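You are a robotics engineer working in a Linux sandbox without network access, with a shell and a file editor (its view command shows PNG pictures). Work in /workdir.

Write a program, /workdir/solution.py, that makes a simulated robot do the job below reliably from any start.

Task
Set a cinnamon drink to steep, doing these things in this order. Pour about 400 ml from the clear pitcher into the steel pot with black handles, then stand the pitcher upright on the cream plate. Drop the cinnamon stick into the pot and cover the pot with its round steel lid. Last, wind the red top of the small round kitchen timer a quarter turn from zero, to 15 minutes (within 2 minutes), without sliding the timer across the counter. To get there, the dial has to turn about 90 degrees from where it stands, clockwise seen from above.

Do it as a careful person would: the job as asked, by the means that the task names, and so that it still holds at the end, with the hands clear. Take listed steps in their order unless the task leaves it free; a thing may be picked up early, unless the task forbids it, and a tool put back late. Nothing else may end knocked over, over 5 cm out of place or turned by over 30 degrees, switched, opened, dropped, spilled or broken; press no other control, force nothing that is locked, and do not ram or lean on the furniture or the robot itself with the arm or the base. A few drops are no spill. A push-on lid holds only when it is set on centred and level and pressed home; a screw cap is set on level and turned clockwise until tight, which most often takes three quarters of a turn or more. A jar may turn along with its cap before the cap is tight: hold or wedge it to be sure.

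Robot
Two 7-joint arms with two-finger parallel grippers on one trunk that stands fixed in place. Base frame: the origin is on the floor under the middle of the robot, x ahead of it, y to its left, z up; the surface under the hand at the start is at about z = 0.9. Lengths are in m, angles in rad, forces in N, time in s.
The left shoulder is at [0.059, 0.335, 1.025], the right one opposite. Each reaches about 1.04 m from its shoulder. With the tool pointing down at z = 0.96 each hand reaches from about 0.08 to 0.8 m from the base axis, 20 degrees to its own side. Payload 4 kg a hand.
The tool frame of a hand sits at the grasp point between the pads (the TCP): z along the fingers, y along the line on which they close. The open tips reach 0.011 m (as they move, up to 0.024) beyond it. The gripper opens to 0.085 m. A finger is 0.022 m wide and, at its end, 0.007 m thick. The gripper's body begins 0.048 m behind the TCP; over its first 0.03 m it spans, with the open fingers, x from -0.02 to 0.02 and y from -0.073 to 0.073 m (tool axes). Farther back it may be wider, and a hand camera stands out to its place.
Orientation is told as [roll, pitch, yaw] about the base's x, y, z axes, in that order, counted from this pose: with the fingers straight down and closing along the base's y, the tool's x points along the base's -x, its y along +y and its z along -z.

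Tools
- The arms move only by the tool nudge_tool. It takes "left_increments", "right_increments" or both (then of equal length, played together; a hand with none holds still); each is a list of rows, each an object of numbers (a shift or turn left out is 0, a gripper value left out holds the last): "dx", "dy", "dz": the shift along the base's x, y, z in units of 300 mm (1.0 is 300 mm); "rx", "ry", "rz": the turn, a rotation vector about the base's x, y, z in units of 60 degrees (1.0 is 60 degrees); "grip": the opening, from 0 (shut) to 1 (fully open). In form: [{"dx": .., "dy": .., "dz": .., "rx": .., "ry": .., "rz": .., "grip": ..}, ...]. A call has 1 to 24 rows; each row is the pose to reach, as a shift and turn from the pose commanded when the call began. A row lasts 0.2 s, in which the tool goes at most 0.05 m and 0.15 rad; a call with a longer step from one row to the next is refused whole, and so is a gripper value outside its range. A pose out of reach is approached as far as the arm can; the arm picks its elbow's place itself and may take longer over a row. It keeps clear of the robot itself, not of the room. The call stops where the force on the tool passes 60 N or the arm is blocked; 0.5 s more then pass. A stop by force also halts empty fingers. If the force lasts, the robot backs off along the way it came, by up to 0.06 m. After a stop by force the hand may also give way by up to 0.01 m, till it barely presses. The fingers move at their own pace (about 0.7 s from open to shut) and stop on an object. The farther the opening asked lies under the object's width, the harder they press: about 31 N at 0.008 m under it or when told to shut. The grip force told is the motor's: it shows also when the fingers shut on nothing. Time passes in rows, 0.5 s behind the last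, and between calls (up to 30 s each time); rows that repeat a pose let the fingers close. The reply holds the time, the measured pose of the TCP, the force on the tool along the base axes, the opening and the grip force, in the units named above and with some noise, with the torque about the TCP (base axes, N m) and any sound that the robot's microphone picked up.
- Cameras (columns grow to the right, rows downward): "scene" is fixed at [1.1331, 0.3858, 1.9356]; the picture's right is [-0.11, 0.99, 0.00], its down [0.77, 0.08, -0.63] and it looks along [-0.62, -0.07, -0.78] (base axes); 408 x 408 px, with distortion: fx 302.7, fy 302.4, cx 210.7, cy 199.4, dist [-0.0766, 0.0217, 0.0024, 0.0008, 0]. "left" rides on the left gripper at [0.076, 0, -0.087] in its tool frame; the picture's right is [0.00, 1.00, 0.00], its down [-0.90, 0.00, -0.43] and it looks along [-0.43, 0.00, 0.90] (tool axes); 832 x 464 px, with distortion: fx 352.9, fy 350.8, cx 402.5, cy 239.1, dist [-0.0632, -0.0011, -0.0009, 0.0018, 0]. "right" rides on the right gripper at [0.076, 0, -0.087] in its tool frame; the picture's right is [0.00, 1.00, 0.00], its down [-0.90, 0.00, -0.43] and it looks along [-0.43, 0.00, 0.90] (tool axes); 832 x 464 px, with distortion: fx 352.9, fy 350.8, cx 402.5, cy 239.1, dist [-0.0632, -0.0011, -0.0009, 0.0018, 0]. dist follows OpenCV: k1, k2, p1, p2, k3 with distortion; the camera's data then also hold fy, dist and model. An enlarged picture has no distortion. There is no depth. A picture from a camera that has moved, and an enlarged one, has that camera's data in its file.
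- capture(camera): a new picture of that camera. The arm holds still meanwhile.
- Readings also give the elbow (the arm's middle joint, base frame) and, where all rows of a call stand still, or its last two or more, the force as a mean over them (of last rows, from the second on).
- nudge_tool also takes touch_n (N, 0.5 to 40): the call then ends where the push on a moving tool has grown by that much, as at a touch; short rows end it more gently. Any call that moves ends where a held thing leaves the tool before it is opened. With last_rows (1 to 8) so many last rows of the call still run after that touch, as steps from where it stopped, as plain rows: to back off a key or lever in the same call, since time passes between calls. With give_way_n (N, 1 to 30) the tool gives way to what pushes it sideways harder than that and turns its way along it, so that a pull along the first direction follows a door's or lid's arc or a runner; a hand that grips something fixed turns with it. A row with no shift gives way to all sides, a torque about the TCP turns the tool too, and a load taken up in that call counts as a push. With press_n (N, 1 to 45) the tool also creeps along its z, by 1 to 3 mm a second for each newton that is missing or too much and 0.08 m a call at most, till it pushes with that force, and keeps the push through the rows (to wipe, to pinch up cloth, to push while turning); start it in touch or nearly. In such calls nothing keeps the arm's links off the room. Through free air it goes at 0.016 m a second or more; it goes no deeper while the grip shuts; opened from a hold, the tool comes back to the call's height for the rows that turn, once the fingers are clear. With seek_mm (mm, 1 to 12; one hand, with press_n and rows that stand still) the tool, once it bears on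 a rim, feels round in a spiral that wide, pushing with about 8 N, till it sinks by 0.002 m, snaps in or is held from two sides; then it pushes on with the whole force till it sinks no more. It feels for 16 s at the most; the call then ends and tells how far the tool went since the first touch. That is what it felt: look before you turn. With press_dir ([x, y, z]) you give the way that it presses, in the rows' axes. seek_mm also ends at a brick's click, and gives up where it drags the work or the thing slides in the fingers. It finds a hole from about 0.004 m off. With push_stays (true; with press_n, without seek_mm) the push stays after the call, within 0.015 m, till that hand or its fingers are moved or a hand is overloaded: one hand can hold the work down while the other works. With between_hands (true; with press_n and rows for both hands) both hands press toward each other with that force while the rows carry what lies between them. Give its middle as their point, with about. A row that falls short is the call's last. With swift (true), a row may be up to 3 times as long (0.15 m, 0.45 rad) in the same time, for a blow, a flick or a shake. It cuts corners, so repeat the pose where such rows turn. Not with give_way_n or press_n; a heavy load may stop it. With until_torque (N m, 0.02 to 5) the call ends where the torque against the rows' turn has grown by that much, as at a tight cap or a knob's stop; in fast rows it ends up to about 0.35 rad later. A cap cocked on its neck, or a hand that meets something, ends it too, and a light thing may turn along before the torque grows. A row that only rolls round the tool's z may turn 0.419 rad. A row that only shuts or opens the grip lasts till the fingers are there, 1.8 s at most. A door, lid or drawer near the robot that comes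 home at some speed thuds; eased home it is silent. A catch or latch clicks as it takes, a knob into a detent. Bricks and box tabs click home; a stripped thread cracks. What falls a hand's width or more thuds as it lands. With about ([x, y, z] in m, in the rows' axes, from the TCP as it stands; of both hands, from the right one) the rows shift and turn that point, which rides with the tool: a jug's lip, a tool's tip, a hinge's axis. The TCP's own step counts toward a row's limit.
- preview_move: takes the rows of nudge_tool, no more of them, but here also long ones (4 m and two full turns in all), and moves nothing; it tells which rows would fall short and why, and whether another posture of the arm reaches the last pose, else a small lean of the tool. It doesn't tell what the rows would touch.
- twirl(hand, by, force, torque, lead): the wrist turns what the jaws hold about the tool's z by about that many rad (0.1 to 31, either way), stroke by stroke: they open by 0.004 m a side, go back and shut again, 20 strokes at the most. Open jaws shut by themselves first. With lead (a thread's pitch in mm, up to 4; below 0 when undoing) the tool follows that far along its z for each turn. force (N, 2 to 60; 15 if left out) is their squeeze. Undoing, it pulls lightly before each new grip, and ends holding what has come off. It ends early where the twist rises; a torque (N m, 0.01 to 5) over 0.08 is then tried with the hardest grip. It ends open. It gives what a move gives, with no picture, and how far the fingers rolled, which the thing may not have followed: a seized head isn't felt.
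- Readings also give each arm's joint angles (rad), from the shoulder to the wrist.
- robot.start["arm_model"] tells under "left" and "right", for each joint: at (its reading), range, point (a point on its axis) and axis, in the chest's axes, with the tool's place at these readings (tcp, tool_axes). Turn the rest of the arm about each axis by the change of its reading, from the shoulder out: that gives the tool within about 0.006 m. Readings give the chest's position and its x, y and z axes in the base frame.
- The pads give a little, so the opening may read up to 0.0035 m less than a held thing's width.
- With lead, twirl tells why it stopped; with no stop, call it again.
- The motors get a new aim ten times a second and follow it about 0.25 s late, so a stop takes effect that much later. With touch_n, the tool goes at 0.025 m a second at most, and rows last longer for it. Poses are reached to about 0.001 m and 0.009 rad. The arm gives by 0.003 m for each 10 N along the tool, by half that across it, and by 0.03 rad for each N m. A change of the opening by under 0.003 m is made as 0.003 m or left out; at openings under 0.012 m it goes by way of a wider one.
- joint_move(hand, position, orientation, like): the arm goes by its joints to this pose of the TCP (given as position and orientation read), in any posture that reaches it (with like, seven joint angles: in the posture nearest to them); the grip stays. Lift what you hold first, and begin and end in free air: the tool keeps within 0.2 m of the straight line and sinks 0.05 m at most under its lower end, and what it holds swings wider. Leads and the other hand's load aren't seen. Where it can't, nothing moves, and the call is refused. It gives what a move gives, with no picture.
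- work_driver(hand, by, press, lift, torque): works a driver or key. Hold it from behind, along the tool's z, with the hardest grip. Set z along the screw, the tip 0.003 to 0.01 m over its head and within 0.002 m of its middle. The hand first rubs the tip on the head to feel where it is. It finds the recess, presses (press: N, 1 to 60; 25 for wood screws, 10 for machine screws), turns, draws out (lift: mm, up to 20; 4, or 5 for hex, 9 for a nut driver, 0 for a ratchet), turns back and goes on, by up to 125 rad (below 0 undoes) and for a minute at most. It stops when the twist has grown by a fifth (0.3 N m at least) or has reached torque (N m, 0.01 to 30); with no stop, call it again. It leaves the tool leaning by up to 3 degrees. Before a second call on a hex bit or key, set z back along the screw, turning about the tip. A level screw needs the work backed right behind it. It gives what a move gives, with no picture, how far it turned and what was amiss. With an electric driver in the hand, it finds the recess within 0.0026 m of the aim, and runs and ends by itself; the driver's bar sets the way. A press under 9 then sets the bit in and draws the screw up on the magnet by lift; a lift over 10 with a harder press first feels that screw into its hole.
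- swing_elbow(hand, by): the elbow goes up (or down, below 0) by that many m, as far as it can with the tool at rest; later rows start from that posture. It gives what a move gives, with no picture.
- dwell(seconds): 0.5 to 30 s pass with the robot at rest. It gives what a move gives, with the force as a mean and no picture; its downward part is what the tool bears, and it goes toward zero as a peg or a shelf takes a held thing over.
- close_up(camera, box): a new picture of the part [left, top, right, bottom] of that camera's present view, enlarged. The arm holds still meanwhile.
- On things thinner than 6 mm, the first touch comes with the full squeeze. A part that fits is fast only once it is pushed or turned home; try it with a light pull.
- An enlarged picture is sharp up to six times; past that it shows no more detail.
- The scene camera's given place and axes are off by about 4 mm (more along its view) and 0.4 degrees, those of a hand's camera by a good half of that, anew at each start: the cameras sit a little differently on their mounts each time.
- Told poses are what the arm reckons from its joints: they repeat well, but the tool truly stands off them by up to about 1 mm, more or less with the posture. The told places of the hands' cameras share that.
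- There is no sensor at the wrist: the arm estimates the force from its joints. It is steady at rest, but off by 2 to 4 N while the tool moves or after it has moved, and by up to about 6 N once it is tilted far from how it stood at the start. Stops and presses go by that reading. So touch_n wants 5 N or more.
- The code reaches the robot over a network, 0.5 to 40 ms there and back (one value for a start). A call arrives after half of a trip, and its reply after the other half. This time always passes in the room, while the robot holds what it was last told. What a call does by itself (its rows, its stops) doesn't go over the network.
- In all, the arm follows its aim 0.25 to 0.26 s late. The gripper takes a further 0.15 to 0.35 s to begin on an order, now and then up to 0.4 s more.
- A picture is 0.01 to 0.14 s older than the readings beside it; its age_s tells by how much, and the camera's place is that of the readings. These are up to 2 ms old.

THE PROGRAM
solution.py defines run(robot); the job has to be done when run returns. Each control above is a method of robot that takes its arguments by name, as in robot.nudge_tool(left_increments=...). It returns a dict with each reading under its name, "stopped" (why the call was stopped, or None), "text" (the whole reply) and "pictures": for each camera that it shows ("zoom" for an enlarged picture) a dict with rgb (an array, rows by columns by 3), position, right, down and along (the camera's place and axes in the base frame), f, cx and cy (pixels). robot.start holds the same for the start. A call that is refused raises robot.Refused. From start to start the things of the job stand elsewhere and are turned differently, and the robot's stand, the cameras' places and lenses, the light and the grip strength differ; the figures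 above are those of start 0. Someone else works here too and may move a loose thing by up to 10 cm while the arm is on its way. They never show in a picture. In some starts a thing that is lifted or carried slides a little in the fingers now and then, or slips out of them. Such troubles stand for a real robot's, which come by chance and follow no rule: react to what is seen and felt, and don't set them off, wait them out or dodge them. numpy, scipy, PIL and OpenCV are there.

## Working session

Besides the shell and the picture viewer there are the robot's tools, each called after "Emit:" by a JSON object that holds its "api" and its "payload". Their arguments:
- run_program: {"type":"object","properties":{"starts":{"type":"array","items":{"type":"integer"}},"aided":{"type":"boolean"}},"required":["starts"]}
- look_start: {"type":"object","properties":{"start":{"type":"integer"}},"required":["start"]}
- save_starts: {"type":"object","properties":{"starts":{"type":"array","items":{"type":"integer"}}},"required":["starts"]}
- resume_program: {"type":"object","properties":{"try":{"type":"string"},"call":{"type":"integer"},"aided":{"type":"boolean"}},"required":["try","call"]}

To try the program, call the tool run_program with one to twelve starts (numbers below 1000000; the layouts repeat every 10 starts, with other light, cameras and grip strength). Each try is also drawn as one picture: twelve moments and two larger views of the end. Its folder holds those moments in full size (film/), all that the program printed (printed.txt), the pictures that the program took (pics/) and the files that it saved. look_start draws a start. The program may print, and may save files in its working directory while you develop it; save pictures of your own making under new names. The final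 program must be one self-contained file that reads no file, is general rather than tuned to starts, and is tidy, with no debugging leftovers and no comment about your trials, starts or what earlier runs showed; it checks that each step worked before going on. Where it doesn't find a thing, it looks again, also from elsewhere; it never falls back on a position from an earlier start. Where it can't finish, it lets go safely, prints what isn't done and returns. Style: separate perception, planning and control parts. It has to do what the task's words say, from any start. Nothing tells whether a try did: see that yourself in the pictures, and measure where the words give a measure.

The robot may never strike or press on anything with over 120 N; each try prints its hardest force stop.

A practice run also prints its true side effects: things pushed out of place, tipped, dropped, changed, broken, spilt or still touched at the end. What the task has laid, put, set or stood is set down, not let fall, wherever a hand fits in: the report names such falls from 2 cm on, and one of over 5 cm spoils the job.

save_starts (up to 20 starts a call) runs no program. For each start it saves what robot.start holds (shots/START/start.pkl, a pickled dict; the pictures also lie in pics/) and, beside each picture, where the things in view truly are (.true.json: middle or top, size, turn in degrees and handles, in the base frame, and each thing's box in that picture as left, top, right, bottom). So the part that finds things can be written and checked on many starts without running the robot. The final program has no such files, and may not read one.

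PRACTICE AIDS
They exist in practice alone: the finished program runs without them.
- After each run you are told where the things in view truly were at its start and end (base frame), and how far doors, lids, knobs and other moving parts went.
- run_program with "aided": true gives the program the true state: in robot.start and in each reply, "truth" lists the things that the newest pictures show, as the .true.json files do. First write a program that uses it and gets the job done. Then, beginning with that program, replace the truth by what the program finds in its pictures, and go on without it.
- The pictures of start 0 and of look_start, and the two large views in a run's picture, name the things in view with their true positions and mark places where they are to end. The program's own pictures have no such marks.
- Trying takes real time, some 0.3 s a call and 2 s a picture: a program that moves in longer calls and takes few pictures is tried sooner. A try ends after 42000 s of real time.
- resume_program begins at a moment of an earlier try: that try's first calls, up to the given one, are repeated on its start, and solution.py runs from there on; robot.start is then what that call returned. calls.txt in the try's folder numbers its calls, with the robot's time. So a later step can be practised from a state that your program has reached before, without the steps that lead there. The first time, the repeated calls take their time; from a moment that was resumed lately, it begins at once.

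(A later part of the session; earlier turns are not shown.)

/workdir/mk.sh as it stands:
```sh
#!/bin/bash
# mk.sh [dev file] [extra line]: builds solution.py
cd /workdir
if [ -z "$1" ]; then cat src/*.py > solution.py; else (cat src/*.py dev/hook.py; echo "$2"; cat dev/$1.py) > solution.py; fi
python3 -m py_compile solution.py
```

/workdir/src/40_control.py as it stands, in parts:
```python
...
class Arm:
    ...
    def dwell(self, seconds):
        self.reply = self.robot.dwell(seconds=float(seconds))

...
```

Emit:
{"api": "run_program", "payload": {"starts": [50,52,54,55,58,59,48,49], "aided": true}}

```text
start 50: the program ran to its end; ended at 228 s after 120 calls; force stops 0; side effects: none; picture: runs/030_start50/film.png
truly, at the start (base frame, m): plastic pitcher middle [0.318, 0.234, 1.0], turned 180.0 degrees; steel pot middle [0.565, 0.729, 0.954], turned 164.0 degrees; plastic plate middle [0.603, 0.283, 0.909], turned -4.0 degrees; cinnamon stick middle [0.541, 0.087, 0.905], turned -7.0 degrees; steel pot lid middle [0.551, -0.123, 0.919], turned -175.0 degrees; dial middle [0.28, -0.058, 0.948], turned to 0.0 degrees (shut 0.0, open 355.0); kitchen timer middle [0.28, -0.058, 0.917], turned 164.0 degrees
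truly, at the end (base frame, m): plastic pitcher middle [0.614, 0.265, 1.005], turned 130.0 degrees; steel pot middle [0.56, 0.729, 0.954], turned 159.0 degrees; plastic plate middle [0.603, 0.283, 0.909], turned -4.0 degrees; steel pot lid middle [0.558, 0.731, 1.023], turned -95.0 degrees; dial middle [0.28, -0.058, 0.948], turned to 90.4 degrees (shut 0.0, open 355.0); kitchen timer middle [0.28, -0.058, 0.917], turned 163.0 degrees
truly, parts that move: dial turns from 0 (shut) to 355 (open) degrees: 0 at the start, 0 to 91.9 on the way, 90.4 at the end; front right burner knob turns from 0 (shut) to 160 (open) degrees: -0 at the start, -0 to -0 on the way, -0 at the end

start 52: the program ran to its end; ended at 245 s after 125 calls; force stops 0; side effects: none; picture: runs/030_start52/film.png
truly, at the start (base frame, m): plastic pitcher middle [0.403, 0.119, 1.0], turned -119.0 degrees; steel pot middle [0.469, 0.651, 0.954], turned -82.0 degrees; plastic plate middle [0.67, 0.09, 0.909], turned 88.0 degrees; cinnamon stick middle [0.221, 0.221, 0.905], turned 23.0 degrees; steel pot lid middle [0.635, -0.263, 0.919], turned 118.0 degrees; dial middle [0.302, -0.327, 0.948], turned to 0.0 degrees (shut 0.0, open 355.0); kitchen timer middle [0.302, -0.327, 0.917], turned 85.0 degrees
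truly, at the end (base frame, m): plastic pitcher middle [0.675, 0.071, 1.005], turned 110.0 degrees; steel pot middle [0.471, 0.655, 0.954], turned -86.0 degrees; plastic plate middle [0.67, 0.09, 0.909], turned 88.0 degrees; steel pot lid middle [0.472, 0.656, 1.023], turned -162.0 degrees; dial middle [0.301, -0.326, 0.948], turned to 89.7 degrees (shut 0.0, open 355.0); kitchen timer middle [0.301, -0.326, 0.917], turned 86.0 degrees
truly, parts that move: dial turns from 0 (shut) to 355 (open) degrees: 0 at the start, 0 to 91.7 on the way, 89.7 at the end; front right burner knob turns from 0 (shut) to 160 (open) degrees: -0 at the start, -0 to -0 on the way, -0 at the end

start 54: the program ran to its end; ended at 236 s after 135 calls; force stops 0; side effects: none; picture: runs/030_start54/film.png
truly, at the start (base frame, m): plastic pitcher middle [0.419, 0.339, 1.0], turned -137.0 degrees; steel pot middle [0.546, 0.831, 0.954], turned 90.0 degrees; plastic plate middle [0.653, 0.399, 0.909], turned 5.0 degrees; cinnamon stick middle [0.603, 0.231, 0.905], turned -163.0 degrees; steel pot lid middle [0.52, -0.05, 0.919], turned 107.0 degrees; dial middle [0.368, 0.162, 0.948], turned to 0.0 degrees (shut 0.0, open 355.0); kitchen timer middle [0.368, 0.162, 0.917], turned -83.0 degrees
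truly, at the end (base frame, m): plastic pitcher middle [0.671, 0.387, 1.005], turned 169.0 degrees; steel pot middle [0.546, 0.831, 0.954], turned 90.0 degrees; plastic plate middle [0.653, 0.399, 0.909], turned 5.0 degrees; steel pot lid middle [0.547, 0.831, 1.023], turned -173.0 degrees; dial middle [0.367, 0.159, 0.948], turned to 88.9 degrees (shut 0.0, open 355.0); kitchen timer middle [0.367, 0.159, 0.917], turned -86.0 degrees
truly, parts that move: dial turns from 0 (shut) to 355 (open) degrees: 0 at the start, 0 to 91.2 on the way, 88.9 at the end; front right burner knob turns from 0 (shut) to 160 (open) degrees: -0 at the start, -0 to -0 on the way, -0 at the end

start 55: the program ran to its end; ended at 254 s after 134 calls; force stops 0; side effects: none; picture: runs/030_start55/film.png
truly, at the start (base frame, m): plastic pitcher middle [0.485, 0.336, 1.0], turned -91.0 degrees; steel pot middle [0.606, 0.673, 0.954], turned -115.0 degrees; plastic plate middle [0.746, 0.26, 0.909], turned 0.0 degrees; cinnamon stick middle [0.321, 0.125, 0.905], turned -64.0 degrees; steel pot lid middle [0.654, -0.199, 0.919], turned -167.0 degrees; dial middle [0.421, -0.109, 0.948], turned to 0.0 degrees (shut 0.0, open 355.0); kitchen timer middle [0.421, -0.109, 0.917], turned -99.0 degrees
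truly, at the end (base frame, m): plastic pitcher middle [0.754, 0.248, 1.005], turned 128.0 degrees; steel pot middle [0.596, 0.671, 0.954], turned -120.0 degrees; plastic plate middle [0.746, 0.26, 0.909], turned 0.0 degrees; steel pot lid middle [0.594, 0.673, 1.023], turned -88.0 degrees; dial middle [0.421, -0.109, 0.948], turned to 89.7 degrees (shut 0.0, open 355.0); kitchen timer middle [0.421, -0.109, 0.917], turned -99.0 degrees
truly, parts that move: dial turns from 0 (shut) to 355 (open) degrees: 0 at the start, 0 to 91.9 on the way, 89.7 at the end

start 58: the program ran to its end; ended at 232 s after 121 calls; force stops 0; side effects: none; picture: runs/030_start58/film.png
truly, at the start (base frame, m): plastic pitcher middle [0.319, 0.21, 1.0], turned -81.0 degrees; steel pot middle [0.601, 0.777, 0.954], turned 139.0 degrees; plastic plate middle [0.538, 0.271, 0.909], turned -179.0 degrees; cinnamon stick middle [0.566, 0.053, 0.905], turned -128.0 degrees; steel pot lid middle [0.548, -0.245, 0.919], turned 15.0 degrees; dial middle [0.361, -0.206, 0.948], turned to 0.0 degrees (shut 0.0, open 355.0); kitchen timer middle [0.361, -0.206, 0.917], turned 170.0 degrees
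truly, at the end (base frame, m): plastic pitcher middle [0.526, 0.283, 1.005], turned -51.0 degrees; steel pot middle [0.602, 0.782, 0.954], turned 135.0 degrees; plastic plate middle [0.538, 0.271, 0.909], turned -179.0 degrees; steel pot lid middle [0.603, 0.782, 1.023], turned 116.0 degrees; dial middle [0.361, -0.206, 0.948], turned to 89.3 degrees (shut 0.0, open 355.0); kitchen timer middle [0.361, -0.206, 0.917], turned 170.0 degrees
truly, parts that move: dial turns from 0 (shut) to 355 (open) degrees: 0 at the start, 0 to 91 on the way, 89.3 at the end

start 59: the program ran to its end; ended at 338 s after 187 calls; force stops 0; side effects: none; picture: runs/030_start59/film.png
truly, at the start (base frame, m): plastic pitcher middle [0.413, 0.39, 1.0], turned -86.0 degrees; steel pot middle [0.525, 0.843, 0.954], turned 11.0 degrees; plastic plate middle [0.607, 0.311, 0.909], turned 94.0 degrees; cinnamon stick middle [0.395, 0.155, 0.905], turned 97.0 degrees; steel pot lid middle [0.672, 0.05, 0.919], turned 65.0 degrees; dial middle [0.35, 0.016, 0.948], turned to 0.0 degrees (shut 0.0, open 355.0); kitchen timer middle [0.35, 0.016, 0.917], turned 27.0 degrees
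truly, at the end (base frame, m): plastic pitcher middle [0.613, 0.292, 1.005], turned 110.0 degrees; steel pot middle [0.523, 0.845, 0.954], turned 10.0 degrees; plastic plate middle [0.607, 0.311, 0.909], turned 94.0 degrees; cinnamon stick middle [0.529, 0.848, 0.909], turned 19.0 degrees; steel pot lid middle [0.522, 0.847, 1.023], turned 144.0 degrees; dial middle [0.35, 0.016, 0.948], turned to 88.3 degrees (shut 0.0, open 355.0); kitchen timer middle [0.35, 0.016, 0.917], turned 26.0 degrees
truly, parts that move: dial turns from 0 (shut) to 355 (open) degrees: 0 at the start, 0 to 89.6 on the way, 88.3 at the end; front right burner knob turns from 0 (shut) to 160 (open) degrees: -0 at the start, -0 to -0 on the way, -0 at the end

start 48: the program ran to its end; ended at 217 s after 122 calls; force stops 0; side effects: none; picture: runs/030_start48/film.png
truly, at the start (base frame, m): plastic pitcher middle [0.319, 0.21, 1.0], turned -81.0 degrees; steel pot middle [0.601, 0.777, 0.954], turned 139.0 degrees; plastic plate middle [0.538, 0.271, 0.909], turned -179.0 degrees; cinnamon stick middle [0.566, 0.053, 0.905], turned -128.0 degrees; steel pot lid middle [0.548, -0.245, 0.919], turned 15.0 degrees; dial middle [0.361, -0.206, 0.948], turned to 0.0 degrees (shut 0.0, open 355.0); kitchen timer middle [0.361, -0.206, 0.917], turned 170.0 degrees
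truly, at the end (base frame, m): plastic pitcher middle [0.532, 0.288, 1.005], turned -75.0 degrees; steel pot middle [0.601, 0.777, 0.954], turned 139.0 degrees; plastic plate middle [0.538, 0.271, 0.909], turned -179.0 degrees; steel pot lid middle [0.601, 0.777, 1.023], turned 115.0 degrees; dial middle [0.36, -0.206, 0.948], turned to 90.3 degrees (shut 0.0, open 355.0); kitchen timer middle [0.36, -0.206, 0.917], turned 170.0 degrees
truly, parts that move: dial turns from 0 (shut) to 355 (open) degrees: 0 at the start, 0 to 92.3 on the way, 90.3 at the end

start 49: the program ran to its end; ended at 211 s after 119 calls; force stops 0; side effects: none; picture: runs/030_start49/film.png
truly, at the start (base frame, m): plastic pitcher middle [0.413, 0.39, 1.0], turned -86.0 degrees; steel pot middle [0.525, 0.843, 0.954], turned 11.0 degrees; plastic plate middle [0.607, 0.311, 0.909], turned 94.0 degrees; cinnamon stick middle [0.395, 0.155, 0.905], turned 97.0 degrees; steel pot lid middle [0.672, 0.05, 0.919], turned 65.0 degrees; dial middle [0.35, 0.016, 0.948], turned to 0.0 degrees (shut 0.0, open 355.0); kitchen timer middle [0.35, 0.016, 0.917], turned 27.0 degrees
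truly, at the end (base frame, m): plastic pitcher middle [0.62, 0.296, 1.005], turned 132.0 degrees; steel pot middle [0.525, 0.843, 0.954], turned 11.0 degrees; plastic plate middle [0.607, 0.311, 0.909], turned 94.0 degrees; steel pot lid middle [0.523, 0.842, 1.023], turned 144.0 degrees; dial middle [0.35, 0.016, 0.948], turned to 88.1 degrees (shut 0.0, open 355.0); kitchen timer middle [0.35, 0.016, 0.917], turned 26.0 degrees
truly, parts that move: dial turns from 0 (shut) to 355 (open) degrees: 0 at the start, 0 to 89.8 on the way, 88.1 at the end; front right burner knob turns from 0 (shut) to 160 (open) degrees: -0 at the start, -0 to -0 on the way, -0 at the end
```

```bash
cd /workdir; for s in 50 52 54 55 58 59 48 49; do echo "== $s"; grep -E "Trouble|!!|Traceback|Not done|pour plan|seek|recover|set_aside|look_around|see_hang|survey" runs/030_start$s/log.txt | cut -c1-260; done
```

```text
== 50
  17.1-  58.9 look_around  
   0.0-  80.4 survey  level 0.1192 wall 0.905 spots 221 pot(0.5648 0.7272 0.900 y165) plate(0.6030 0.2822 0.900 y0) lid(0.5519 -0.1227 0.900 y-0) disc(0.8190 0.5019 0.900 y0) timer(0.2809 -0.0565 0.900 y73) stick(0.5416 0.0872 0.900 y173) pitcher(0.2993 0.2338
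pour plan (2.117426805634278, 149.99999999999997, 0.03, array([-0.03,  0.12,  0.  ]))
 100.6- 100.6 see_hang left level 0.1185 slide 0.0016 foot [0.3404 0.2226 0.9843] tilt 1.1 views27 true ([0.361, 0.222, 1.086], 176.0, 2, [0.984, 1.188])
 105.7- 105.7 see_hang left level 0.1169 slide 0.0019 foot [0.6195 0.2772 0.9389] tilt 6.7 views31 true ([0.625, 0.269, 1.043], 149.0, 6, [0.934, 1.151])
 108.4- 108.4 see_hang left level 0.1189 slide -0.0001 foot [0.618  0.2772 0.9889] tilt 5.5 views35 true ([0.624, 0.267, 1.093], 146.0, 6, [0.985, 1.2])
   !! nudge_tool stopped in row 21 (left hand): the force on the tool changed by as much as was asked; the commanded pose now lies on the row's line, as far along as the tool got []
   !! nudge_tool stopped in row 17 (left hand): the force on the tool changed by as much as was asked; the commanded pose now lies on the row's line, as far along as the tool got []
 180.1- 197.2 seek  
   !! nudge_tool stopped in row 15 (right hand): the force on the tool changed by as much as was asked; the commanded pose now lies on the row's line, as far along as the tool got []
== 52
  16.5-  58.3 look_around  
   0.0-  75.2 survey  level 0.1200 wall 0.905 spots 311 pot(0.4697 0.6503 0.900 y99) plate(0.6706 0.0888 0.900 y-0) lid(0.6355 -0.2638 0.900 y-0) disc(0.7706 0.3125 0.900 y0) timer(0.3016 -0.3277 0.900 y-4) stick(0.2221 0.2200 0.900 y24) pitcher(0.3945 0.1025 
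pour plan (1.4259866383593827, 135.0, 0.0, array([-0.09,  0.  ,  0.01]))
  97.5-  97.5 see_hang left level 0.1150 slide -0.0007 foot [0.4441 0.1055 0.9392] tilt 1.1 views24 true ([0.456, 0.119, 1.038], -139.0, 1, [0.936, 1.14])
 105.9- 105.9 see_hang left level 0.1150 slide -0.0009 foot [0.6846 0.0825 0.9402] tilt 5.5 views28 true ([0.681, 0.069, 1.041], 110.0, 5, [0.932, 1.149])
 108.2- 108.2 see_hang left level 0.1125 slide -0.0002 foot [0.6395 0.1023 0.9929] tilt 6.1 views32 true ([0.635, 0.088, 1.092], 110.0, 6, [0.984, 1.201])
   !! nudge_tool stopped in row 20 (left hand): the force on the tool changed by as much as was asked; the commanded pose now lies on the row's line, as far along as the tool got []
   !! nudge_tool stopped in row 20 (left hand): the force on the tool changed by as much as was asked; the commanded pose now lies on the row's line, as far along as the tool got []
 177.6- 194.7 seek  
   !! nudge_tool stopped in row 15 (right hand): the force on the tool changed by as much as was asked; the commanded pose now lies on the row's line, as far along as the tool got []
   !! nudge_tool stopped in row 14 (right hand): the force on the tool changed by as much as was asked; the commanded pose now lies on the row's line, as far along as the tool got []
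== 54
  17.5-  58.9 look_around  
   0.0-  95.2 survey  level 0.1202 wall 0.957 spots 217 pot(0.5446 0.8327 0.900 y270) plate(0.6526 0.3999 0.900 y0) lid(0.5187 -0.0502 0.900 y-0) disc(0.8686 0.5473 0.900 y0) timer(0.3687 0.1603 0.900 y-176) stick(0.6023 0.2314 0.900 y18) pitcher(0.4046 0.3271
pour plan (2.6311455060550903, 160.0, 0.03, array([-0.03,  0.12,  0.  ]))
 117.9- 117.9 see_hang left level 0.1235 slide 0.0051 foot [0.4457 0.3366 0.9825] tilt 0.7 views33 true ([0.461, 0.342, 1.086], -146.0, 2, [0.984, 1.188])
 122.8- 122.8 see_hang left level 0.1151 slide 0.0023 foot [0.6698 0.4039 0.9382] tilt 6.4 views37 true ([0.677, 0.393, 1.041], 169.0, 6, [0.933, 1.149])
 125.0- 125.0 see_hang left level 0.1224 slide 0.0042 foot [0.6686 0.4038 0.9846] tilt 5.8 views41 true ([0.676, 0.392, 1.092], 169.0, 6, [0.984, 1.2])
   !! nudge_tool stopped in row 20 (left hand): the force on the tool changed by as much as was asked; the commanded pose now lies on the row's line, as far along as the tool got []
   !! nudge_tool stopped in row 19 (left hand): the force on the tool changed by as much as was asked; the commanded pose now lies on the row's line, as far along as the tool got []
   !! nudge_tool stopped in row 16 (right hand): the force on the tool changed by as much as was asked; the commanded pose now lies on the row's line, as far along as the tool got []
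== 55
  18.5-  60.0 look_around  
   0.0-  97.5 survey  level 0.1196 wall 0.901 spots 242 pot(0.6052 0.6713 0.900 y246) plate(0.7456 0.2597 0.900 y-0) lid(0.6546 -0.1983 0.900 y0) disc(0.8689 0.4334 0.900 y0) timer(0.4214 -0.1076 0.900 y171) stick(0.3209 0.1248 0.900 y116) pitcher(0.4846 0.316
pour plan (1.6498997136007079, 155.0, 0.0, array([-0.03,  0.12,  0.  ]))
 116.6- 116.6 see_hang left level 0.1185 slide 0.0018 foot [0.489  0.2921 0.9361] tilt 1.5 views33 true ([0.487, 0.311, 1.036], -94.0, 2, [0.933, 1.14])
 119.3- 119.3 see_hang left level 0.1167 slide 0.0019 foot [0.4335 0.1797 0.9278] tilt 2.2 views37 true ([0.438, 0.198, 1.029], -112.0, 2, [0.926, 1.133])
 121.7- 121.7 see_hang left level 0.1165 slide -0.0012 foot [0.4812 0.1978 0.9855] tilt 0.9 views41 true ([0.492, 0.213, 1.086], -130.0, 1, [0.984, 1.187])
   !! nudge_tool stopped in row 21 (left hand): the force on the tool changed by as much as was asked; the commanded pose now lies on the row's line, as far along as the tool got []
   !! nudge_tool stopped in row 19 (left hand): the force on the tool changed by as much as was asked; the commanded pose now lies on the row's line, as far along as the tool got []
 198.6- 215.7 seek  
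   !! nudge_tool stopped in row 15 (right hand): the force on the tool changed by as much as was asked; the commanded pose now lies on the row's line, as far along as the tool got []
== 58
  18.2-  59.8 look_around  
   0.0-  82.0 survey  level 0.1189 wall 0.901 spots 253 pot(0.5998 0.7757 0.900 y141) plate(0.5386 0.2709 0.900 y-0) lid(0.5490 -0.2451 0.900 y-0) disc(0.7876 0.3798 0.900 y0) timer(0.3613 -0.2065 0.900 y79) stick(0.5667 0.0531 0.900 y52) pitcher(0.3227 0.1924
pour plan (2.8584681114000965, 140.0, 0.05, array([-0.03,  0.12,  0.  ]))
 103.0- 103.0 see_hang left level 0.1192 slide 0.0012 foot [0.3497 0.1914 0.9853] tilt 0.9 views27 true ([0.346, 0.209, 1.086], -77.0, 1, [0.983, 1.188])
 106.9- 106.9 see_hang left level 0.1147 slide 0.0007 foot [0.5371 0.266  0.9338] tilt 1.3 views31 true ([0.524, 0.281, 1.034], -51.0, 2, [0.931, 1.136])
 109.0- 109.0 see_hang left level 0.1186 slide 0.0004 foot [0.5372 0.267  0.9846] tilt 1.3 views35 true ([0.525, 0.282, 1.086], -51.0, 1, [0.984, 1.188])
   !! nudge_tool stopped in row 19 (left hand): the force on the tool changed by as much as was asked; the commanded pose now lies on the row's line, as far along as the tool got []
   !! nudge_tool stopped in row 20 (left hand): the force on the tool changed by as much as was asked; the commanded pose now lies on the row's line, as far along as the tool got []
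 182.1- 199.2 seek  
   !! nudge_tool stopped in row 15 (right hand): the force on the tool changed by as much as was asked; the commanded pose now lies on the row's line, as far along as the tool got []
== 59
  18.1-  59.5 look_around  
   0.0-  77.2 survey  level 0.1196 wall 0.957 spots 272 pot(0.5258 0.8427 0.900 y192) plate(0.6079 0.3100 0.900 y-0) lid(0.6723 0.0489 0.900 y-0) disc(0.8209 0.5381 0.900 y0) timer(0.3483 0.0163 0.900 y-65) stick(0.3954 0.1546 0.900 y97) pitcher(0.4150 0.3712 
pour plan (3.195144385022401, 160.0, 0.05, array([-0.03,  0.12,  0.  ]))
  96.4-  96.4 see_hang left level 0.1167 slide 0.0002 foot [0.4445 0.3761 0.9856] tilt 1.9 views24 true ([0.445, 0.393, 1.086], -105.0, 2, [0.983, 1.189])
 104.4- 104.4 see_hang left level 0.1161 slide -0.0002 foot [0.6254 0.3019 0.9376] tilt 7.0 views28 true ([0.63, 0.296, 1.039], 150.0, 7, [0.93, 1.147])
 106.5- 106.5 see_hang left level 0.1189 slide 0.0003 foot [0.6227 0.3034 0.9892] tilt 5.5 views32 true ([0.629, 0.295, 1.091], 144.0, 6, [0.983, 1.198])
   !! nudge_tool stopped in row 20 (left hand): the force on the tool changed by as much as was asked; the commanded pose now lies on the row's line, as far along as the tool got []
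Trouble: the stick is no longer in the hand
 127.8- 130.1 recover  
 130.1- 170.4 look_around  
 170.4- 194.7 look_around  
Trouble: the stick is nowhere to be seen
   !! nudge_tool None ['heard: thud']
 194.7- 196.4 recover  
 196.4- 230.3 look_around  
   !! nudge_tool stopped in row 18 (left hand): the force on the tool changed by as much as was asked; the commanded pose now lies on the row's line, as far along as the tool got []
 286.3- 303.4 seek  
   !! nudge_tool stopped in row 15 (left hand): the force on the tool changed by as much as was asked; the commanded pose now lies on the row's line, as far along as the tool got []
   !! nudge_tool stopped in row 5 (left hand): the held thing left the tool; the commanded pose is now the measured one []
Trouble: the left arm stopped: stopped in row 5 (left hand): the held thing left the tool; the commanded pose is now the measured one
 327.1- 329.4 recover  
== 48
  18.1-  60.5 look_around  
   0.0-  81.8 survey  level 0.1197 wall 0.905 spots 261 pot(0.5990 0.7756 0.900 y141) plate(0.5371 0.2712 0.900 y0) lid(0.5478 -0.2436 0.900 y-0) disc(0.7858 0.3802 0.900 y0) timer(0.3609 -0.2050 0.900 y79) stick(0.5652 0.0540 0.900 y52) pitcher(0.3216 0.1924 
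pour plan (4.8061410580502395, 149.99999999999997, 0.05, array([-0.03,  0.12,  0.  ]))
 102.2- 102.2 see_hang left level 0.1157 slide -0.0012 foot [0.3483 0.1915 0.9863] tilt 1.9 views27 true ([0.348, 0.209, 1.085], -82.0, 2, [0.982, 1.187])
 106.0- 106.0 see_hang left level 0.1161 slide 0.0059 foot [0.53   0.2684 0.9279] tilt 2.1 views31 true ([0.529, 0.286, 1.027], -75.0, 2, [0.924, 1.129])
 107.9- 107.9 see_hang left level 0.1172 slide 0.0007 foot [0.5305 0.2676 0.9786] tilt 2.1 views35 true ([0.529, 0.285, 1.078], -75.0, 2, [0.976, 1.18])
   !! nudge_tool stopped in row 19 (left hand): the force on the tool changed by as much as was asked; the commanded pose now lies on the row's line, as far along as the tool got []
   !! nudge_tool stopped in row 21 (left hand): the force on the tool changed by as much as was asked; the commanded pose now lies on the row's line, as far along as the tool got []
   !! nudge_tool stopped in row 15 (right hand): the force on the tool changed by as much as was asked; the commanded pose now lies on the row's line, as far along as the tool got []
== 49
  18.2-  60.3 look_around  
   0.0-  77.5 survey  level 0.1197 wall 0.949 spots 222 pot(0.5236 0.8398 0.900 y192) plate(0.6054 0.3094 0.900 y0) lid(0.6700 0.0492 0.900 y0) disc(0.8168 0.5353 0.900 y0) timer(0.3494 0.0148 0.900 y-61) stick(0.3938 0.1544 0.900 y97) pitcher(0.4131 0.3700 0.
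pour plan (3.2344905382068387, 160.0, 0.05, array([-0.03,  0.12,  0.  ]))
  97.5-  97.5 see_hang left level 0.1157 slide 0.0007 foot [0.4415 0.3746 0.9844] tilt 1.7 views24 true ([0.443, 0.392, 1.085], -103.0, 2, [0.982, 1.188])
 105.4- 105.4 see_hang left level 0.1174 slide 0.0011 foot [0.6224 0.3002 0.9391] tilt 7.5 views28 true ([0.629, 0.296, 1.039], 152.0, 7, [0.93, 1.148])
 107.5- 107.5 see_hang left level 0.1179 slide -0.0001 foot [0.6237 0.3021 0.9891] tilt 6.8 views32 true ([0.629, 0.297, 1.091], 149.0, 7, [0.981, 1.2])
   !! nudge_tool stopped in row 19 (left hand): the force on the tool changed by as much as was asked; the commanded pose now lies on the row's line, as far along as the tool got []
   !! nudge_tool stopped in row 21 (left hand): the force on the tool changed by as much as was asked; the commanded pose now lies on the row's line, as far along as the tool got []
   !! nudge_tool stopped in row 15 (right hand): the force on the tool changed by as much as was asked; the commanded pose now lies on the row's line, as far along as the tool got []
```

```bash
cd /workdir; cut -c1-300 runs/030_start59/log.txt; sed -n 1,400p src/40_control.py
```

```text
  18.1-  59.5 look_around  
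  77.2-  77.2 confirm right timer True (0.3483 0.0163 0.900 y-0) views13 true ([0.35, 0.016, 0.917], 27.0, 0, [0.9, 0.934])
  59.5-  77.2 see_scale right -65.03229007680753 true ([0.35, 0.016, 0.917], 27.0, 0, [0.9, 0.934]) ([0.35, 0.016, 0.948], 0.0, None, None)
   0.0-  77.2 survey  level 0.1196 wall 0.957 spots 272 pot(0.5258 0.8427 0.900 y192) plate(0.6079 0.3100 0.900 y-0) lid(0.6723 0.0489 0.900 y-0) disc(0.8209 0.5381 0.900 y0) timer(0.3483 0.0163 0.900 y-65) stick(0.3954 0.1546 0.900 y97) pitcher(0.4150 0.3712 0.900 y84) crock(0.8320 0.8360 0.900 y0)
Done: find the things
  87.5-  87.5 confirm left pitcher True (0.4153 0.3713 0.900 y84) views20 true ([0.413, 0.39, 1.0], -86.0, 0, [0.9, 1.1])
  82.2-  87.5 come_to left pitcher True lean 0 ar -85 side 1 cost 4.13
  87.5-  91.1 feel  touched False z-end -0.0002 F [0.8 0.5 0. ] op 0.0299
  87.5-  92.2 close_on left pitcher op 0.0054 gf 27.1 F [-1.7  0.2  1.1]
pour plan (3.195144385022401, 160.0, 0.05, array([-0.03,  0.12,  0.  ]))
  96.4-  96.4 see_hang left level 0.1167 slide 0.0002 foot [0.4445 0.3761 0.9856] tilt 1.9 views24 true ([0.445, 0.393, 1.086], -105.0, 2, [0.983, 1.189])
 104.4- 104.4 see_hang left level 0.1161 slide -0.0002 foot [0.6254 0.3019 0.9376] tilt 7.0 views28 true ([0.63, 0.296, 1.039], 150.0, 7, [0.93, 1.147])
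 104.4- 104.4 gauge left level 0.1161 poured 28 foot [0.6254 0.3019 0.9376] up [-0.1117  0.0507  0.9924] true ([0.63, 0.296, 1.039], 150.0, 7, [0.93, 1.147])
Done: pour the drink
 106.5- 106.5 see_hang left level 0.1189 slide 0.0003 foot [0.6227 0.3034 0.9892] tilt 5.5 views32 true ([0.629, 0.295, 1.091], 144.0, 6, [0.983, 1.198])
 109.9- 109.9 confirm left plate True (0.6079 0.3100 0.900 y-0) views37 true ([0.607, 0.311, 0.909], 94.0, 0, [0.9, 0.918])
 104.4- 109.9 bring pitcher plate cost 1.38 zmax 1.16 ease 0.0
   !! nudge_tool stopped in row 20 (left hand): the force on the tool changed by as much as was asked; the commanded pose now lies on the row's line, as far along as the tool got []
 109.9- 114.6 feel  touched True z-end 0.0149 F [-0.2  1.  -7.2] op 0.0054
 109.9- 117.2 set_down left 
 117.2- 117.2 confirm left pitcher True (0.6091 0.3134 0.904 y280) views42 true ([0.613, 0.292, 1.005], 110.0, 0, [0.905, 1.105])
Done: stand the pitcher on the plate
 117.2- 117.2 stick_is_in  False true ([0.395, 0.155, 0.905], 97.0, 0, [0.9, 0.91])
 122.0- 122.0 confirm left stick True (0.3965 0.1543 0.900 y97) views43 true ([0.395, 0.155, 0.905], 97.0, 0, [0.9, 0.91])
 117.2- 122.0 come_to left stick True lean 0 ar 180 side None cost 2.05
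 122.0- 125.0 feel  touched False z-end 0.0000 F [-0.3 -0.3  0.7] op 0.0401
 122.0- 126.1 close_on left stick op 0.0153 gf 8.9 F [-0.1 -0.2  0.3]
Trouble: the stick is no longer in the hand
 127.8- 130.1 recover  
 130.1- 130.1 stick_is_in  False true ([0.396, 0.155, 1.015], 97.0, 0, [1.01, 1.02])
 130.1- 170.4 look_around  
 170.4- 194.7 look_around  
Trouble: the stick is nowhere to be seen
   !! nudge_tool None ['heard: thud']
 194.7- 196.4 recover  
 196.4- 196.4 stick_is_in  False true ([0.477, 0.587, 0.906], 15.0, 179, [0.901, 0.911])
 196.4- 230.3 look_around  
 196.4- 230.3 confirm left stick False (0.4780 0.5877 0.900 y14) views79 true ([0.477, 0.587, 0.905], 15.0, 180, [0.9, 0.91])
 234.9- 234.9 confirm left stick True (0.4777 0.5884 0.900 y14) views80 true ([0.477, 0.587, 0.905], 15.0, 180, [0.9, 0.91])
 230.3- 234.9 come_to left stick True lean 0 ar 0 side None cost 1.33
 234.9- 237.9 feel  touched False z-end -0.0004 F [-0.7 -1.1  0.7] op 0.0408
 234.9- 239.9 close_on left stick op 0.0153 gf 8.2 F [-0.8 -1.1  2.6]
 247.3- 247.3 confirm left pot True (0.5258 0.8427 0.900 y192) views85 true ([0.525, 0.843, 0.954], 11.0, 0, [0.9, 1.008])
 196.4- 247.3 bring stick pot cost 1.22 zmax 1.07 ease 0.20943951023931956
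 247.3- 252.5 feel  touched False z-end -0.0006 F [0.8 0.4 0.8] op 0.0153
 255.3- 255.3 confirm left pot True (0.5229 0.8425 0.900 y192) views86 true ([0.525, 0.843, 0.954], 11.0, 0, [0.9, 1.008])
 255.3- 255.3 stick_is_in  True true ([0.528, 0.846, 0.936], 29.0, 168, [0.923, 0.95])
Done: drop the stick in
 264.1- 264.1 confirm left lid True (0.6724 0.0495 0.900 y-0) views88 true ([0.672, 0.05, 0.919], 65.0, 0, [0.9, 0.939])
 255.3- 264.1 come_to left lid True lean 20 ar 340 side None cost 1.96
 264.1- 266.9 feel  touched False z-end -0.0003 F [-2.   0.6  0. ] op 0.05
 264.1- 268.7 close_on left lid op 0.0275 gf 28.0 F [-3.7  0.1  1.2]
 281.9- 281.9 confirm left pot True (0.5229 0.8425 0.900 y192) views93 true ([0.525, 0.843, 0.954], 11.0, 0, [0.9, 1.008])
 255.3- 281.9 bring lid pot cost 1.19 zmax 1.19 ease 0
   !! nudge_tool stopped in row 18 (left hand): the force on the tool changed by as much as was asked; the commanded pose now lies on the row's line, as far along as the tool got []
 281.9- 286.3 feel  touched True z-end 0.0203 F [-0.8  2.1  0.9] op 0.0275
 286.3- 303.4 seek  
 281.9- 306.6 set_down left 
 306.6- 306.6 lid_is_home  True lid (0.5237 0.8466 1.002 y0) pot (0.5229 0.8425 0.900 y192) true ([0.522, 0.847, 1.023], 144.0, 0, [1.003, 1.042]) ([0.523, 0.845, 0.954], 10.0, 0, [0.9, 1.008])
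Done: cover the pot
 316.6- 316.6 confirm left timer True (0.3517 0.0144 0.900 y-65) views95 true ([0.35, 0.016, 0.917], 27.0, 0, [0.9, 0.934])
 310.7- 316.6 come_to left timer True lean 0 ar 15 side None cost 0.42
   !! nudge_tool stopped in row 15 (left hand): the force on the tool changed by as much as was asked; the commanded pose now lies on the row's line, as far along as the tool got []
 316.6- 320.1 feel  touched True z-end 0.0106 F [ 1.7 -1.5  0.6] op 0.0343
   !! nudge_tool stopped in row 5 (left hand): the held thing left the tool; the commanded pose is now the measured one []
Trouble: the left arm stopped: stopped in row 5 (left hand): the held thing left the tool; the commanded pose is now the measured one
 327.1- 329.4 recover  
Done: wind the timer
# ======================================================================================
# Control
# ======================================================================================

MOST_ROWS = 24
ROW_SHIFT_UNIT, ROW_TURN_UNIT = 0.3, 60 * DEG

# The most that the tool shifts and turns in one row.
BRISK, STEADY, GENTLE = (0.045, 0.13), (0.028, 0.09), (0.012, 0.05)
PACES = {None: BRISK, "stick": BRISK, "lid": (0.036, 0.11), "pitcher": STEADY}

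# How far the tool gives away from the shoulder for each unit that it gives upward.
OUTWARD_GIVE = 0.35

# For each thing: the opening with which the hand comes to it, those to which it closes till it
# holds (the stick is brittle and takes only a light squeeze), and the range that tells of a hold.
WIDE = {"pitcher": 0.03, "stick": 0.04, "lid": 0.05, "timer": 0.034}
SHUT = {"pitcher": (0,), "stick": (STICK_WIDTH - 0.003, STICK_HEIGHT - 0.003), "lid": (0,)}
HELD = {"pitcher": (0.001, 0.013), "stick": (0.006, 0.021), "lid": (0.02, 0.034)}


class Arm:
    """One arm: its readings, what it carries, and its moves as calls to the robot."""

    def __init__(self, robot, side):
        self.robot, self.side = robot, side
        self.chain = Chain(robot.start, side)
        self.reply = robot.start
        self.aim = self.pose
        self.load, self.grip = None, None

    def reading(self, name):
        return np.array(self.reply[f"{self.side}_{name}"])

    @property
    def pose(self):
        pose = shift(*self.reading("position"))
        upright = Rotation.from_euler("xyz", self.reading("orientation")).as_matrix()
        pose[:3, :3] = upright @ np.diag([-1, 1, -1])
        return pose

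    @property
    def q(self):
        return self.reading("joint angles")

    @property
    def opening(self):
        return float(self.reading("opening"))

    @property
    def squeeze(self):
        return float(self.reading("grip_force"))

    @property
    def load_pose(self):
        return self.pose @ inverse(self.grip)

    def holds(self, name):
        least, most = HELD[name]
        return least < self.opening < most and self.squeeze > 1.5

    def balls(self):
        return self.chain.cover(self.q)

    def nudge(self, poses, opening=None, **options):
        """Play the poses as one call; tells whether a touch that was asked for ended it."""
        more = {} if opening is None else {"grip": float(np.clip(opening / FULL_OPENING, 0, 1))}
        shifts = (poses[:, :3, 3] - self.aim[:3, 3]) / ROW_SHIFT_UNIT
        turns = turn_between(self.aim, poses) / ROW_TURN_UNIT
        rows = [dict(zip(("dx", "dy", "dz", "rx", "ry", "rz"), map(float, row)), **more)
                for row in np.hstack([shifts, turns])]
        self.reply = self.robot.nudge_tool(**{f"{self.side}_increments": rows}, **options)
        stopped, short = self.reply["stopped"], "out of reach" in self.reply["text"]
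        astray = self.squeeze < 1.5 and np.linalg.norm(self.pose[:3, 3] - poses[-1, :3, 3]) > 0.0015
        self.aim = self.pose if stopped or short or astray or "press_n" in options else poses[-1]
        touched = bool(stopped) and "as much as was asked" in stopped
        if stopped and not touched and "seek_mm" not in options:
            raise Trouble(f"the {self.side} arm stopped: {stopped}")
        if short and np.linalg.norm(self.pose[:3, 3] - poses[-1, :3, 3]) > 0.004:
            raise Trouble(f"the {self.side} arm fell short of its pose")
        if self.load and not self.holds(self.load):
            raise Trouble(f"the {self.load} is no longer in the hand")
        return touched

    def run(self, keys, pace=None, opening=None):
        """Go through polar key poses, easing in and out of each."""
        pace = pace or PACES[self.load]
        pieces, here = [], self.chain.to_polar(self.aim)
        for key in keys:
            way, angle = self.chain.extent(here, key)
            count = 1.5 * max(way / pace[0], angle / pace[1])
            if way > 2e-4 or angle > 2e-3:
                cuts = int(count / MOST_ROWS) + 1
                time = np.linspace(0, 1, int(count / cuts) + 2)[1:]
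                for cut in range(cuts):
                    parts = (cut + time ** 2 * (3 - 2 * time)) / cuts
                    pieces.append(self.chain.from_polar(here + parts[:, None] * (key - here)))
            here = key
        while pieces:
            poses = pieces.pop(0)
            while pieces and len(poses) + len(pieces[0]) <= MOST_ROWS:
                poses = np.concatenate([poses, pieces.pop(0)])
            self.nudge(poses, opening)

    def move(self, *poses, pace=GENTLE):
        self.run(self.chain.to_polar(np.array(poses)), pace)

    def feel(self, *poses, force, step):
        """Go through poses in short rows, unless something bears first; tells whether it did."""
        keys = self.chain.to_polar(np.array([self.aim, *poses]))
        way, angle = self.chain.extent(keys[:-1], keys[1:])
        marks = np.r_[0, np.cumsum(np.maximum(way, 0.1 * angle) + 1e-6)]
        rows = np.linspace(0, marks[-1], min(MOST_ROWS, int(marks[-1] / step) + 1) + 1)[1:]
        polar = np.transpose([np.interp(rows, marks, values) for values in keys.T])
        return self.nudge(self.chain.from_polar(polar), touch_n=force)

    def set_opening(self, opening):
        self.nudge(self.aim[None], opening)

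    def close(self, name):
        for opening in SHUT[name]:
            self.set_opening(opening)
            if self.holds(name):
                return
        raise Trouble(f"the hand did not get hold of the {name}")

    def let_go(self):
        name, self.load = self.load, None
        self.set_opening(WIDE[name])

    def press_and_turn(self, angle, force):
        """Build up a push straight down and keep it while the hand turns clockwise; then let up.
        The arm gives outward under the push, so it is driven somewhat inward."""
        way = ring(-OUTWARD_GIVE, -1, heading(self.aim[:2, 3] - self.chain.shoulder[:2]))
        angles = np.r_[np.zeros(7), np.linspace(0, angle, min(int(abs(angle) / 0.11), 14) + 2)[1:], angle]
        self.nudge(self.aim @ turn(z=angles), press_n=force, press_dir=way.tolist())
        self.nudge(shift(*np.outer(-way, [0.005, 0.012, 0.02, 0.03, 0.04])) @ self.aim, self.opening + 0.006)

    def seek(self, reach, force):
        """Push down and feel round in a spiral till the load sinks into its seat."""
        self.nudge(np.array([self.aim] * 3), press_n=force, press_dir=[0, 0, -1], seek_mm=1000 * reach)

    def dwell(self, seconds):
        self.reply = self.robot.dwell(seconds=float(seconds))

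    def take_posture(self, pose):
        """Go by the joints to a pose in free air, into an easy posture."""
        angles = Rotation.from_matrix(pose[:3, :3] @ np.diag([-1, 1, -1])).as_euler("xyz")
        self.reply = self.robot.joint_move(
            hand=self.side, position=pose[:3, 3].tolist(), orientation=angles.tolist(),
            like=self.chain.easy_posture(pose).tolist())
        self.aim = self.pose if self.reply["stopped"] else pose


class Eyes:
    """Takes pictures and makes views of them."""

    def __init__(self, robot, arms):
        self.robot, self.arms = robot, arms
        self.cameras = {"left": Camera((0.002, 0.005)), "right": Camera((0.002, 0.005)),
                        "scene": Camera((0.004, 0.007))}
        self.first = [self._view(name, robot.start["pictures"][name]) for name in arms]

    def take(self, name, hide_load=True):
        return self._view(name, self.robot.capture(camera=name)["pictures"][name], hide_load)

    def enlarge(self, name, centre, radius, hide_load=True):
        """A view of a ball, enlarged if the camera has it in sight."""
        whole = self.take(name, hide_load)
        pixels, depths = whole.project(centre + ring(radius, 0, all_round(12)) @ whole.told[:3, :3].T)
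        low, high = pixels.min(0).clip(0), np.minimum(pixels.max(0), whole.size - 1)
        if depths.max() < 0 or (high - low).min() < 12:
            return whole
        reply = self.robot.close_up(camera=name, box=[int(edge) for edge in (*low, *high)])
        return self._view(name, reply["pictures"]["zoom"], hide_load)

    def _view(self, name, picture, hide_load=True):
        view = View(picture, self.cameras[name])
        for side, arm in self.arms.items():
            if side == name:
                view.block_balls(arm.balls()[:-len(HAND_BALLS)])
                view.block_fingers(arm.pose, arm.opening)
            else:
                view.block_balls(arm.balls())
            if arm.load and hide_load:
                view.block(carry(arm.load_pose, HULLS[arm.load]))
        return view
```

View /workdir/runs/030_start59/film.png

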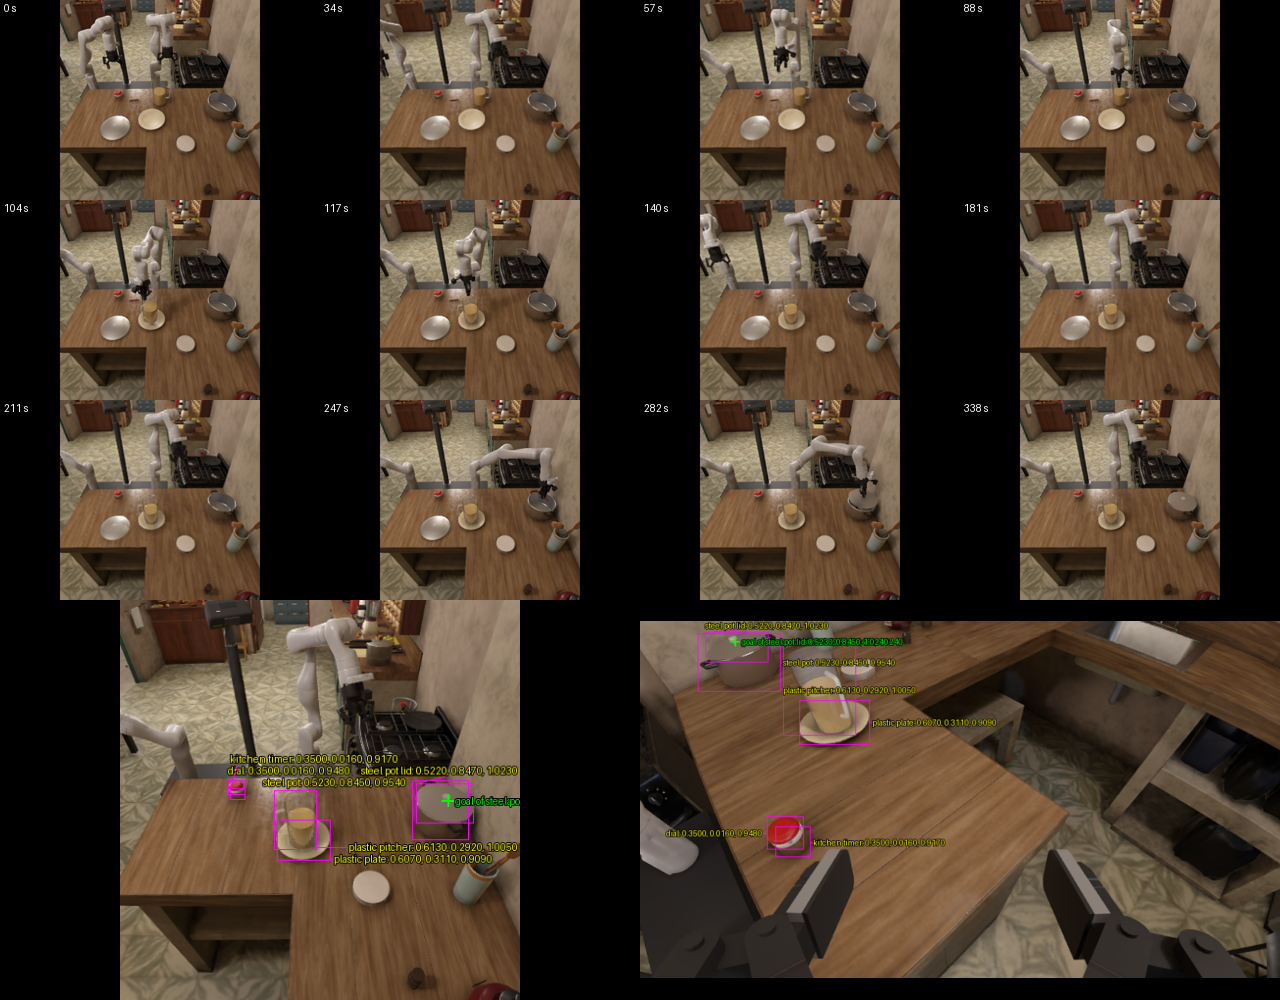

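```bash
cd /workdir; ls runs/030_start59; grep -n "" runs/030_start59/calls.txt | sed -n '68,84p' | cut -c1-260; for s in 50 52 54 55 58 48 49; do grep -E "close_on left stick|feel.*op 0.01" runs/030_start$s/log.txt; done
```

```text
calls.txt
film
film.png
log.pkl
log.txt
pics
printed.txt
solution.py
68:68 117.3 s close_up
69:69 117.3 s capture
70:70 117.4 s close_up
71:71 122.0 s nudge_tool
72:72 122.0 s capture
73:73 125.0 s nudge_tool
74:74 126.1 s nudge_tool
75:75 127.8 s nudge_tool
76:76 130.1 s nudge_tool
77:77 130.1 s capture
78:78 130.3 s capture
79:79 130.4 s close_up
80:80 130.4 s capture
81:81 130.4 s close_up
82:82 135.5 s nudge_tool
83:83 136.9 s nudge_tool
84:84 139.9 s nudge_tool
 125.3- 129.4 close_on left stick op 0.0152 gf 8.3 F [0.6 0.5 2. ]
 138.6- 144.0 feel  touched False z-end -0.0011 F [ 1.7 -0.5  2.3] op 0.0152
 125.5- 129.6 close_on left stick op 0.0155 gf 4.4 F [-0.6 -0.3 -0.7]
 138.0- 143.3 feel  touched False z-end 0.0004 F [-1.2  0.9  0.5] op 0.0155
 142.3- 146.6 close_on left stick op 0.0153 gf 6.4 F [-0.4  1.7  1.2]
 155.8- 161.0 feel  touched False z-end 0.0005 F [1.5 0.  0. ] op 0.0153
 145.8- 150.1 close_on left stick op 0.0151 gf 7.0 F [ 0.9 -1.1  0. ]
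 159.6- 164.8 feel  touched False z-end -0.0006 F [ 0.   0.  -0.6] op 0.0151
 124.3- 128.7 close_on left stick op 0.0152 gf 8.3 F [1.  1.4 1.7]
 138.4- 143.6 feel  touched False z-end 0.0000 F [ 1.6  1.2 -0.6] op 0.0152
 124.7- 128.9 close_on left stick op 0.0152 gf 7.2 F [ 1.9 -3.4 -0.9]
 139.0- 144.3 feel  touched False z-end -0.0008 F [ 1.2 -2.9  0.6] op 0.0152
 122.5- 127.5 close_on left stick op 0.0151 gf 10.8 F [-1.6  3.2  1.7]
 138.3- 143.7 feel  touched False z-end 0.0001 F [0.5 3.2 0.7] op 0.0151
```

```bash
cd /workdir; cat > dev/x_hold.py <<'EOF'
def run(robot):
    def show(tag, r):
        t=[(x['centre'],x.get('tilt')) for x in r.get('truth') or [] if 'stick' in x['name']]
        print(tag, r['clock'], r['left_position'], r['left_opening'], r['left_grip_force'], r['left_contact_force'], r.get('stopped'), t)
    show('start', robot.start)
    print(robot.start['text'][:1500])
    for i in range(3):
        show('dwell', robot.dwell(seconds=0.5))
    show('cap', robot.capture(camera='left'))
    show('cap', robot.capture(camera='scene'))
    for i in range(4):
        show('up', robot.nudge_tool(left_increments=[{'dz':0.03},{'dz':0.06}]))
    show('cap', robot.capture(camera='left'))
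    show('grip', robot.nudge_tool(left_increments=[{'grip':0.0128/0.085}]))
    show('dwell', robot.dwell(seconds=0.5))
EOF
./mk.sh x_hold; grep -n "STICK_\|^LIFT\|LIFT =" src/*.py
```

```text
src/10_common.py:35:STICK_LENGTH, STICK_WIDTH, STICK_HEIGHT = 0.080, 0.016, 0.010
src/20_perception.py:164:         "stick": box_corners((-0.045, 0.045), (-0.01, 0.01), (0, STICK_HEIGHT))}
src/20_perception.py:432:    return (seen & (tint(colours)[..., 0] > 0.1)).sum() * 0.002 ** 2 > 0.1 * STICK_LENGTH * STICK_WIDTH
src/30_planning.py:55:        "stick": [tube(along, 0, 0.015, 0, STICK_HEIGHT) for along in (-0.027, 0, 0.027)],
src/35_routes.py:4:LIFT = 0.04
src/35_routes.py:143:    lowest = carry(poses @ inverse(search["grip"]), LOAD_BALLS["stick"][:, :3])[..., 2].min(1) - STICK_HEIGHT / 2
src/40_control.py:18:SHUT = {"pitcher": (0,), "stick": (STICK_WIDTH - 0.003, STICK_HEIGHT - 0.003), "lid": (0,)}
```

Emit:
{"api": "resume_program", "payload": {"try": "030_start59", "call": 75, "aided": true}}

```text
start 59: the program crashed; ended at 131 s after 4 calls; force stops 0; side effects: cinnamon is still touched; picture: runs/031_start59/film.png
truly, at the start (base frame, m): plastic pitcher middle [0.413, 0.39, 1.0], turned -86.0 degrees; steel pot middle [0.525, 0.843, 0.954], turned 11.0 degrees; plastic plate middle [0.607, 0.311, 0.909], turned 94.0 degrees; cinnamon stick middle [0.395, 0.155, 0.905], turned 97.0 degrees; steel pot lid middle [0.672, 0.05, 0.919], turned 65.0 degrees; dial middle [0.35, 0.016, 0.948], turned to 0.0 degrees (shut 0.0, open 355.0); kitchen timer middle [0.35, 0.016, 0.917], turned 27.0 degrees
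truly, at the end (base frame, m): plastic pitcher middle [0.613, 0.292, 1.005], turned 110.0 degrees; steel pot middle [0.525, 0.843, 0.954], turned 11.0 degrees; plastic plate middle [0.607, 0.311, 0.909], turned 94.0 degrees; cinnamon stick middle [0.396, 0.155, 0.945], turned 97.0 degrees; steel pot lid middle [0.672, 0.05, 0.919], turned 65.0 degrees; dial middle [0.35, 0.016, 0.948], turned to 0.0 degrees (shut 0.0, open 355.0); kitchen timer middle [0.35, 0.016, 0.917], turned 27.0 degrees
truly, parts that move: dial turns from 0 (shut) to 355 (open) degrees: 0 at the start, 0 to 0 on the way, 0 at the end
start 127.8 [0.3967, 0.1543, 0.9662] 0.0156 0.2 [0.3, -0.9, -0.1] None [([0.396, 0.155, 0.945], 0)]
clock: 127.8
left_position: [0.3967, 0.1543, 0.9662]
left_orientation: [0.007, -0.004, 1.688]
left_contact_force: [0.3, -0.9, -0.1]
left_ft_torque: [0.22, 0.13, 0.02]
left_opening: 0.0156
left_grip_force: 0.2
left_joint angles: [-0.038, 0.337, -0.674, 1.81, 0.232, 1.084, 0.733]
left_elbow: [0.1949, 0.3419, 1.423]
right_position: [0.4328, -0.3658, 1.28]
right_orientation: [-0.004, 1.079, -2.321]
right_contact_force: [-2.0, -1.0, 0.3]
right_ft_torque: [0.24, -0.5, -0.16]
right_opening: 0.0853
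right_grip_force: 0.1
right_joint angles: [1.328, -0.939, 0.855, 1.682, 0.255, 1.084, 0.503]
right_elbow: [-0.014, -0.6579, 1.2768]
left joints allow a turn about the tool's z of: [3.316, -4.189]
chest position: [0.0001, -0.0001, 1.0246]
chest axes: [[1.0, 0.0, 0.0], [0.0, 1.0, 0.0], [0.0, 0.0, 1.0]]
dwell 128.8 [0.3966, 0.1543, 0.9658] 0.0153 8.3 [0.3, -0.8, 0.0] None [([0.396, 0.155, 0.945], 0)]
dwell 129.8 [0.3966, 0.1543, 0.9659] 0.0153 8.9 [0.4, -1.0, 0.1] None [([0.396, 0.155, 0.945], 0)]
dwell 130.8 [0.3966, 0.1543, 0.9659] 0.0153 8.7 [0.5, -0.8, 0.0] None [([0.396, 0.155, 0.945], 0)]
Traceback (most recent call last):
  File "solution.py", line 2023, in run
    show('cap', robot.capture(camera='left'))
    ~~~~^^^^^^^^^^^^^^^^^^^^^^^^^^^^^^^^^^^^^
  File "solution.py", line 2018, in show
    print(tag, r['clock'], r['left_position'], r['left_opening'], r['left_grip_force'], r['left_contact_force'], r.get('stopped'), t)
               ~^^^^^^^^^
KeyError: 'clock'
```

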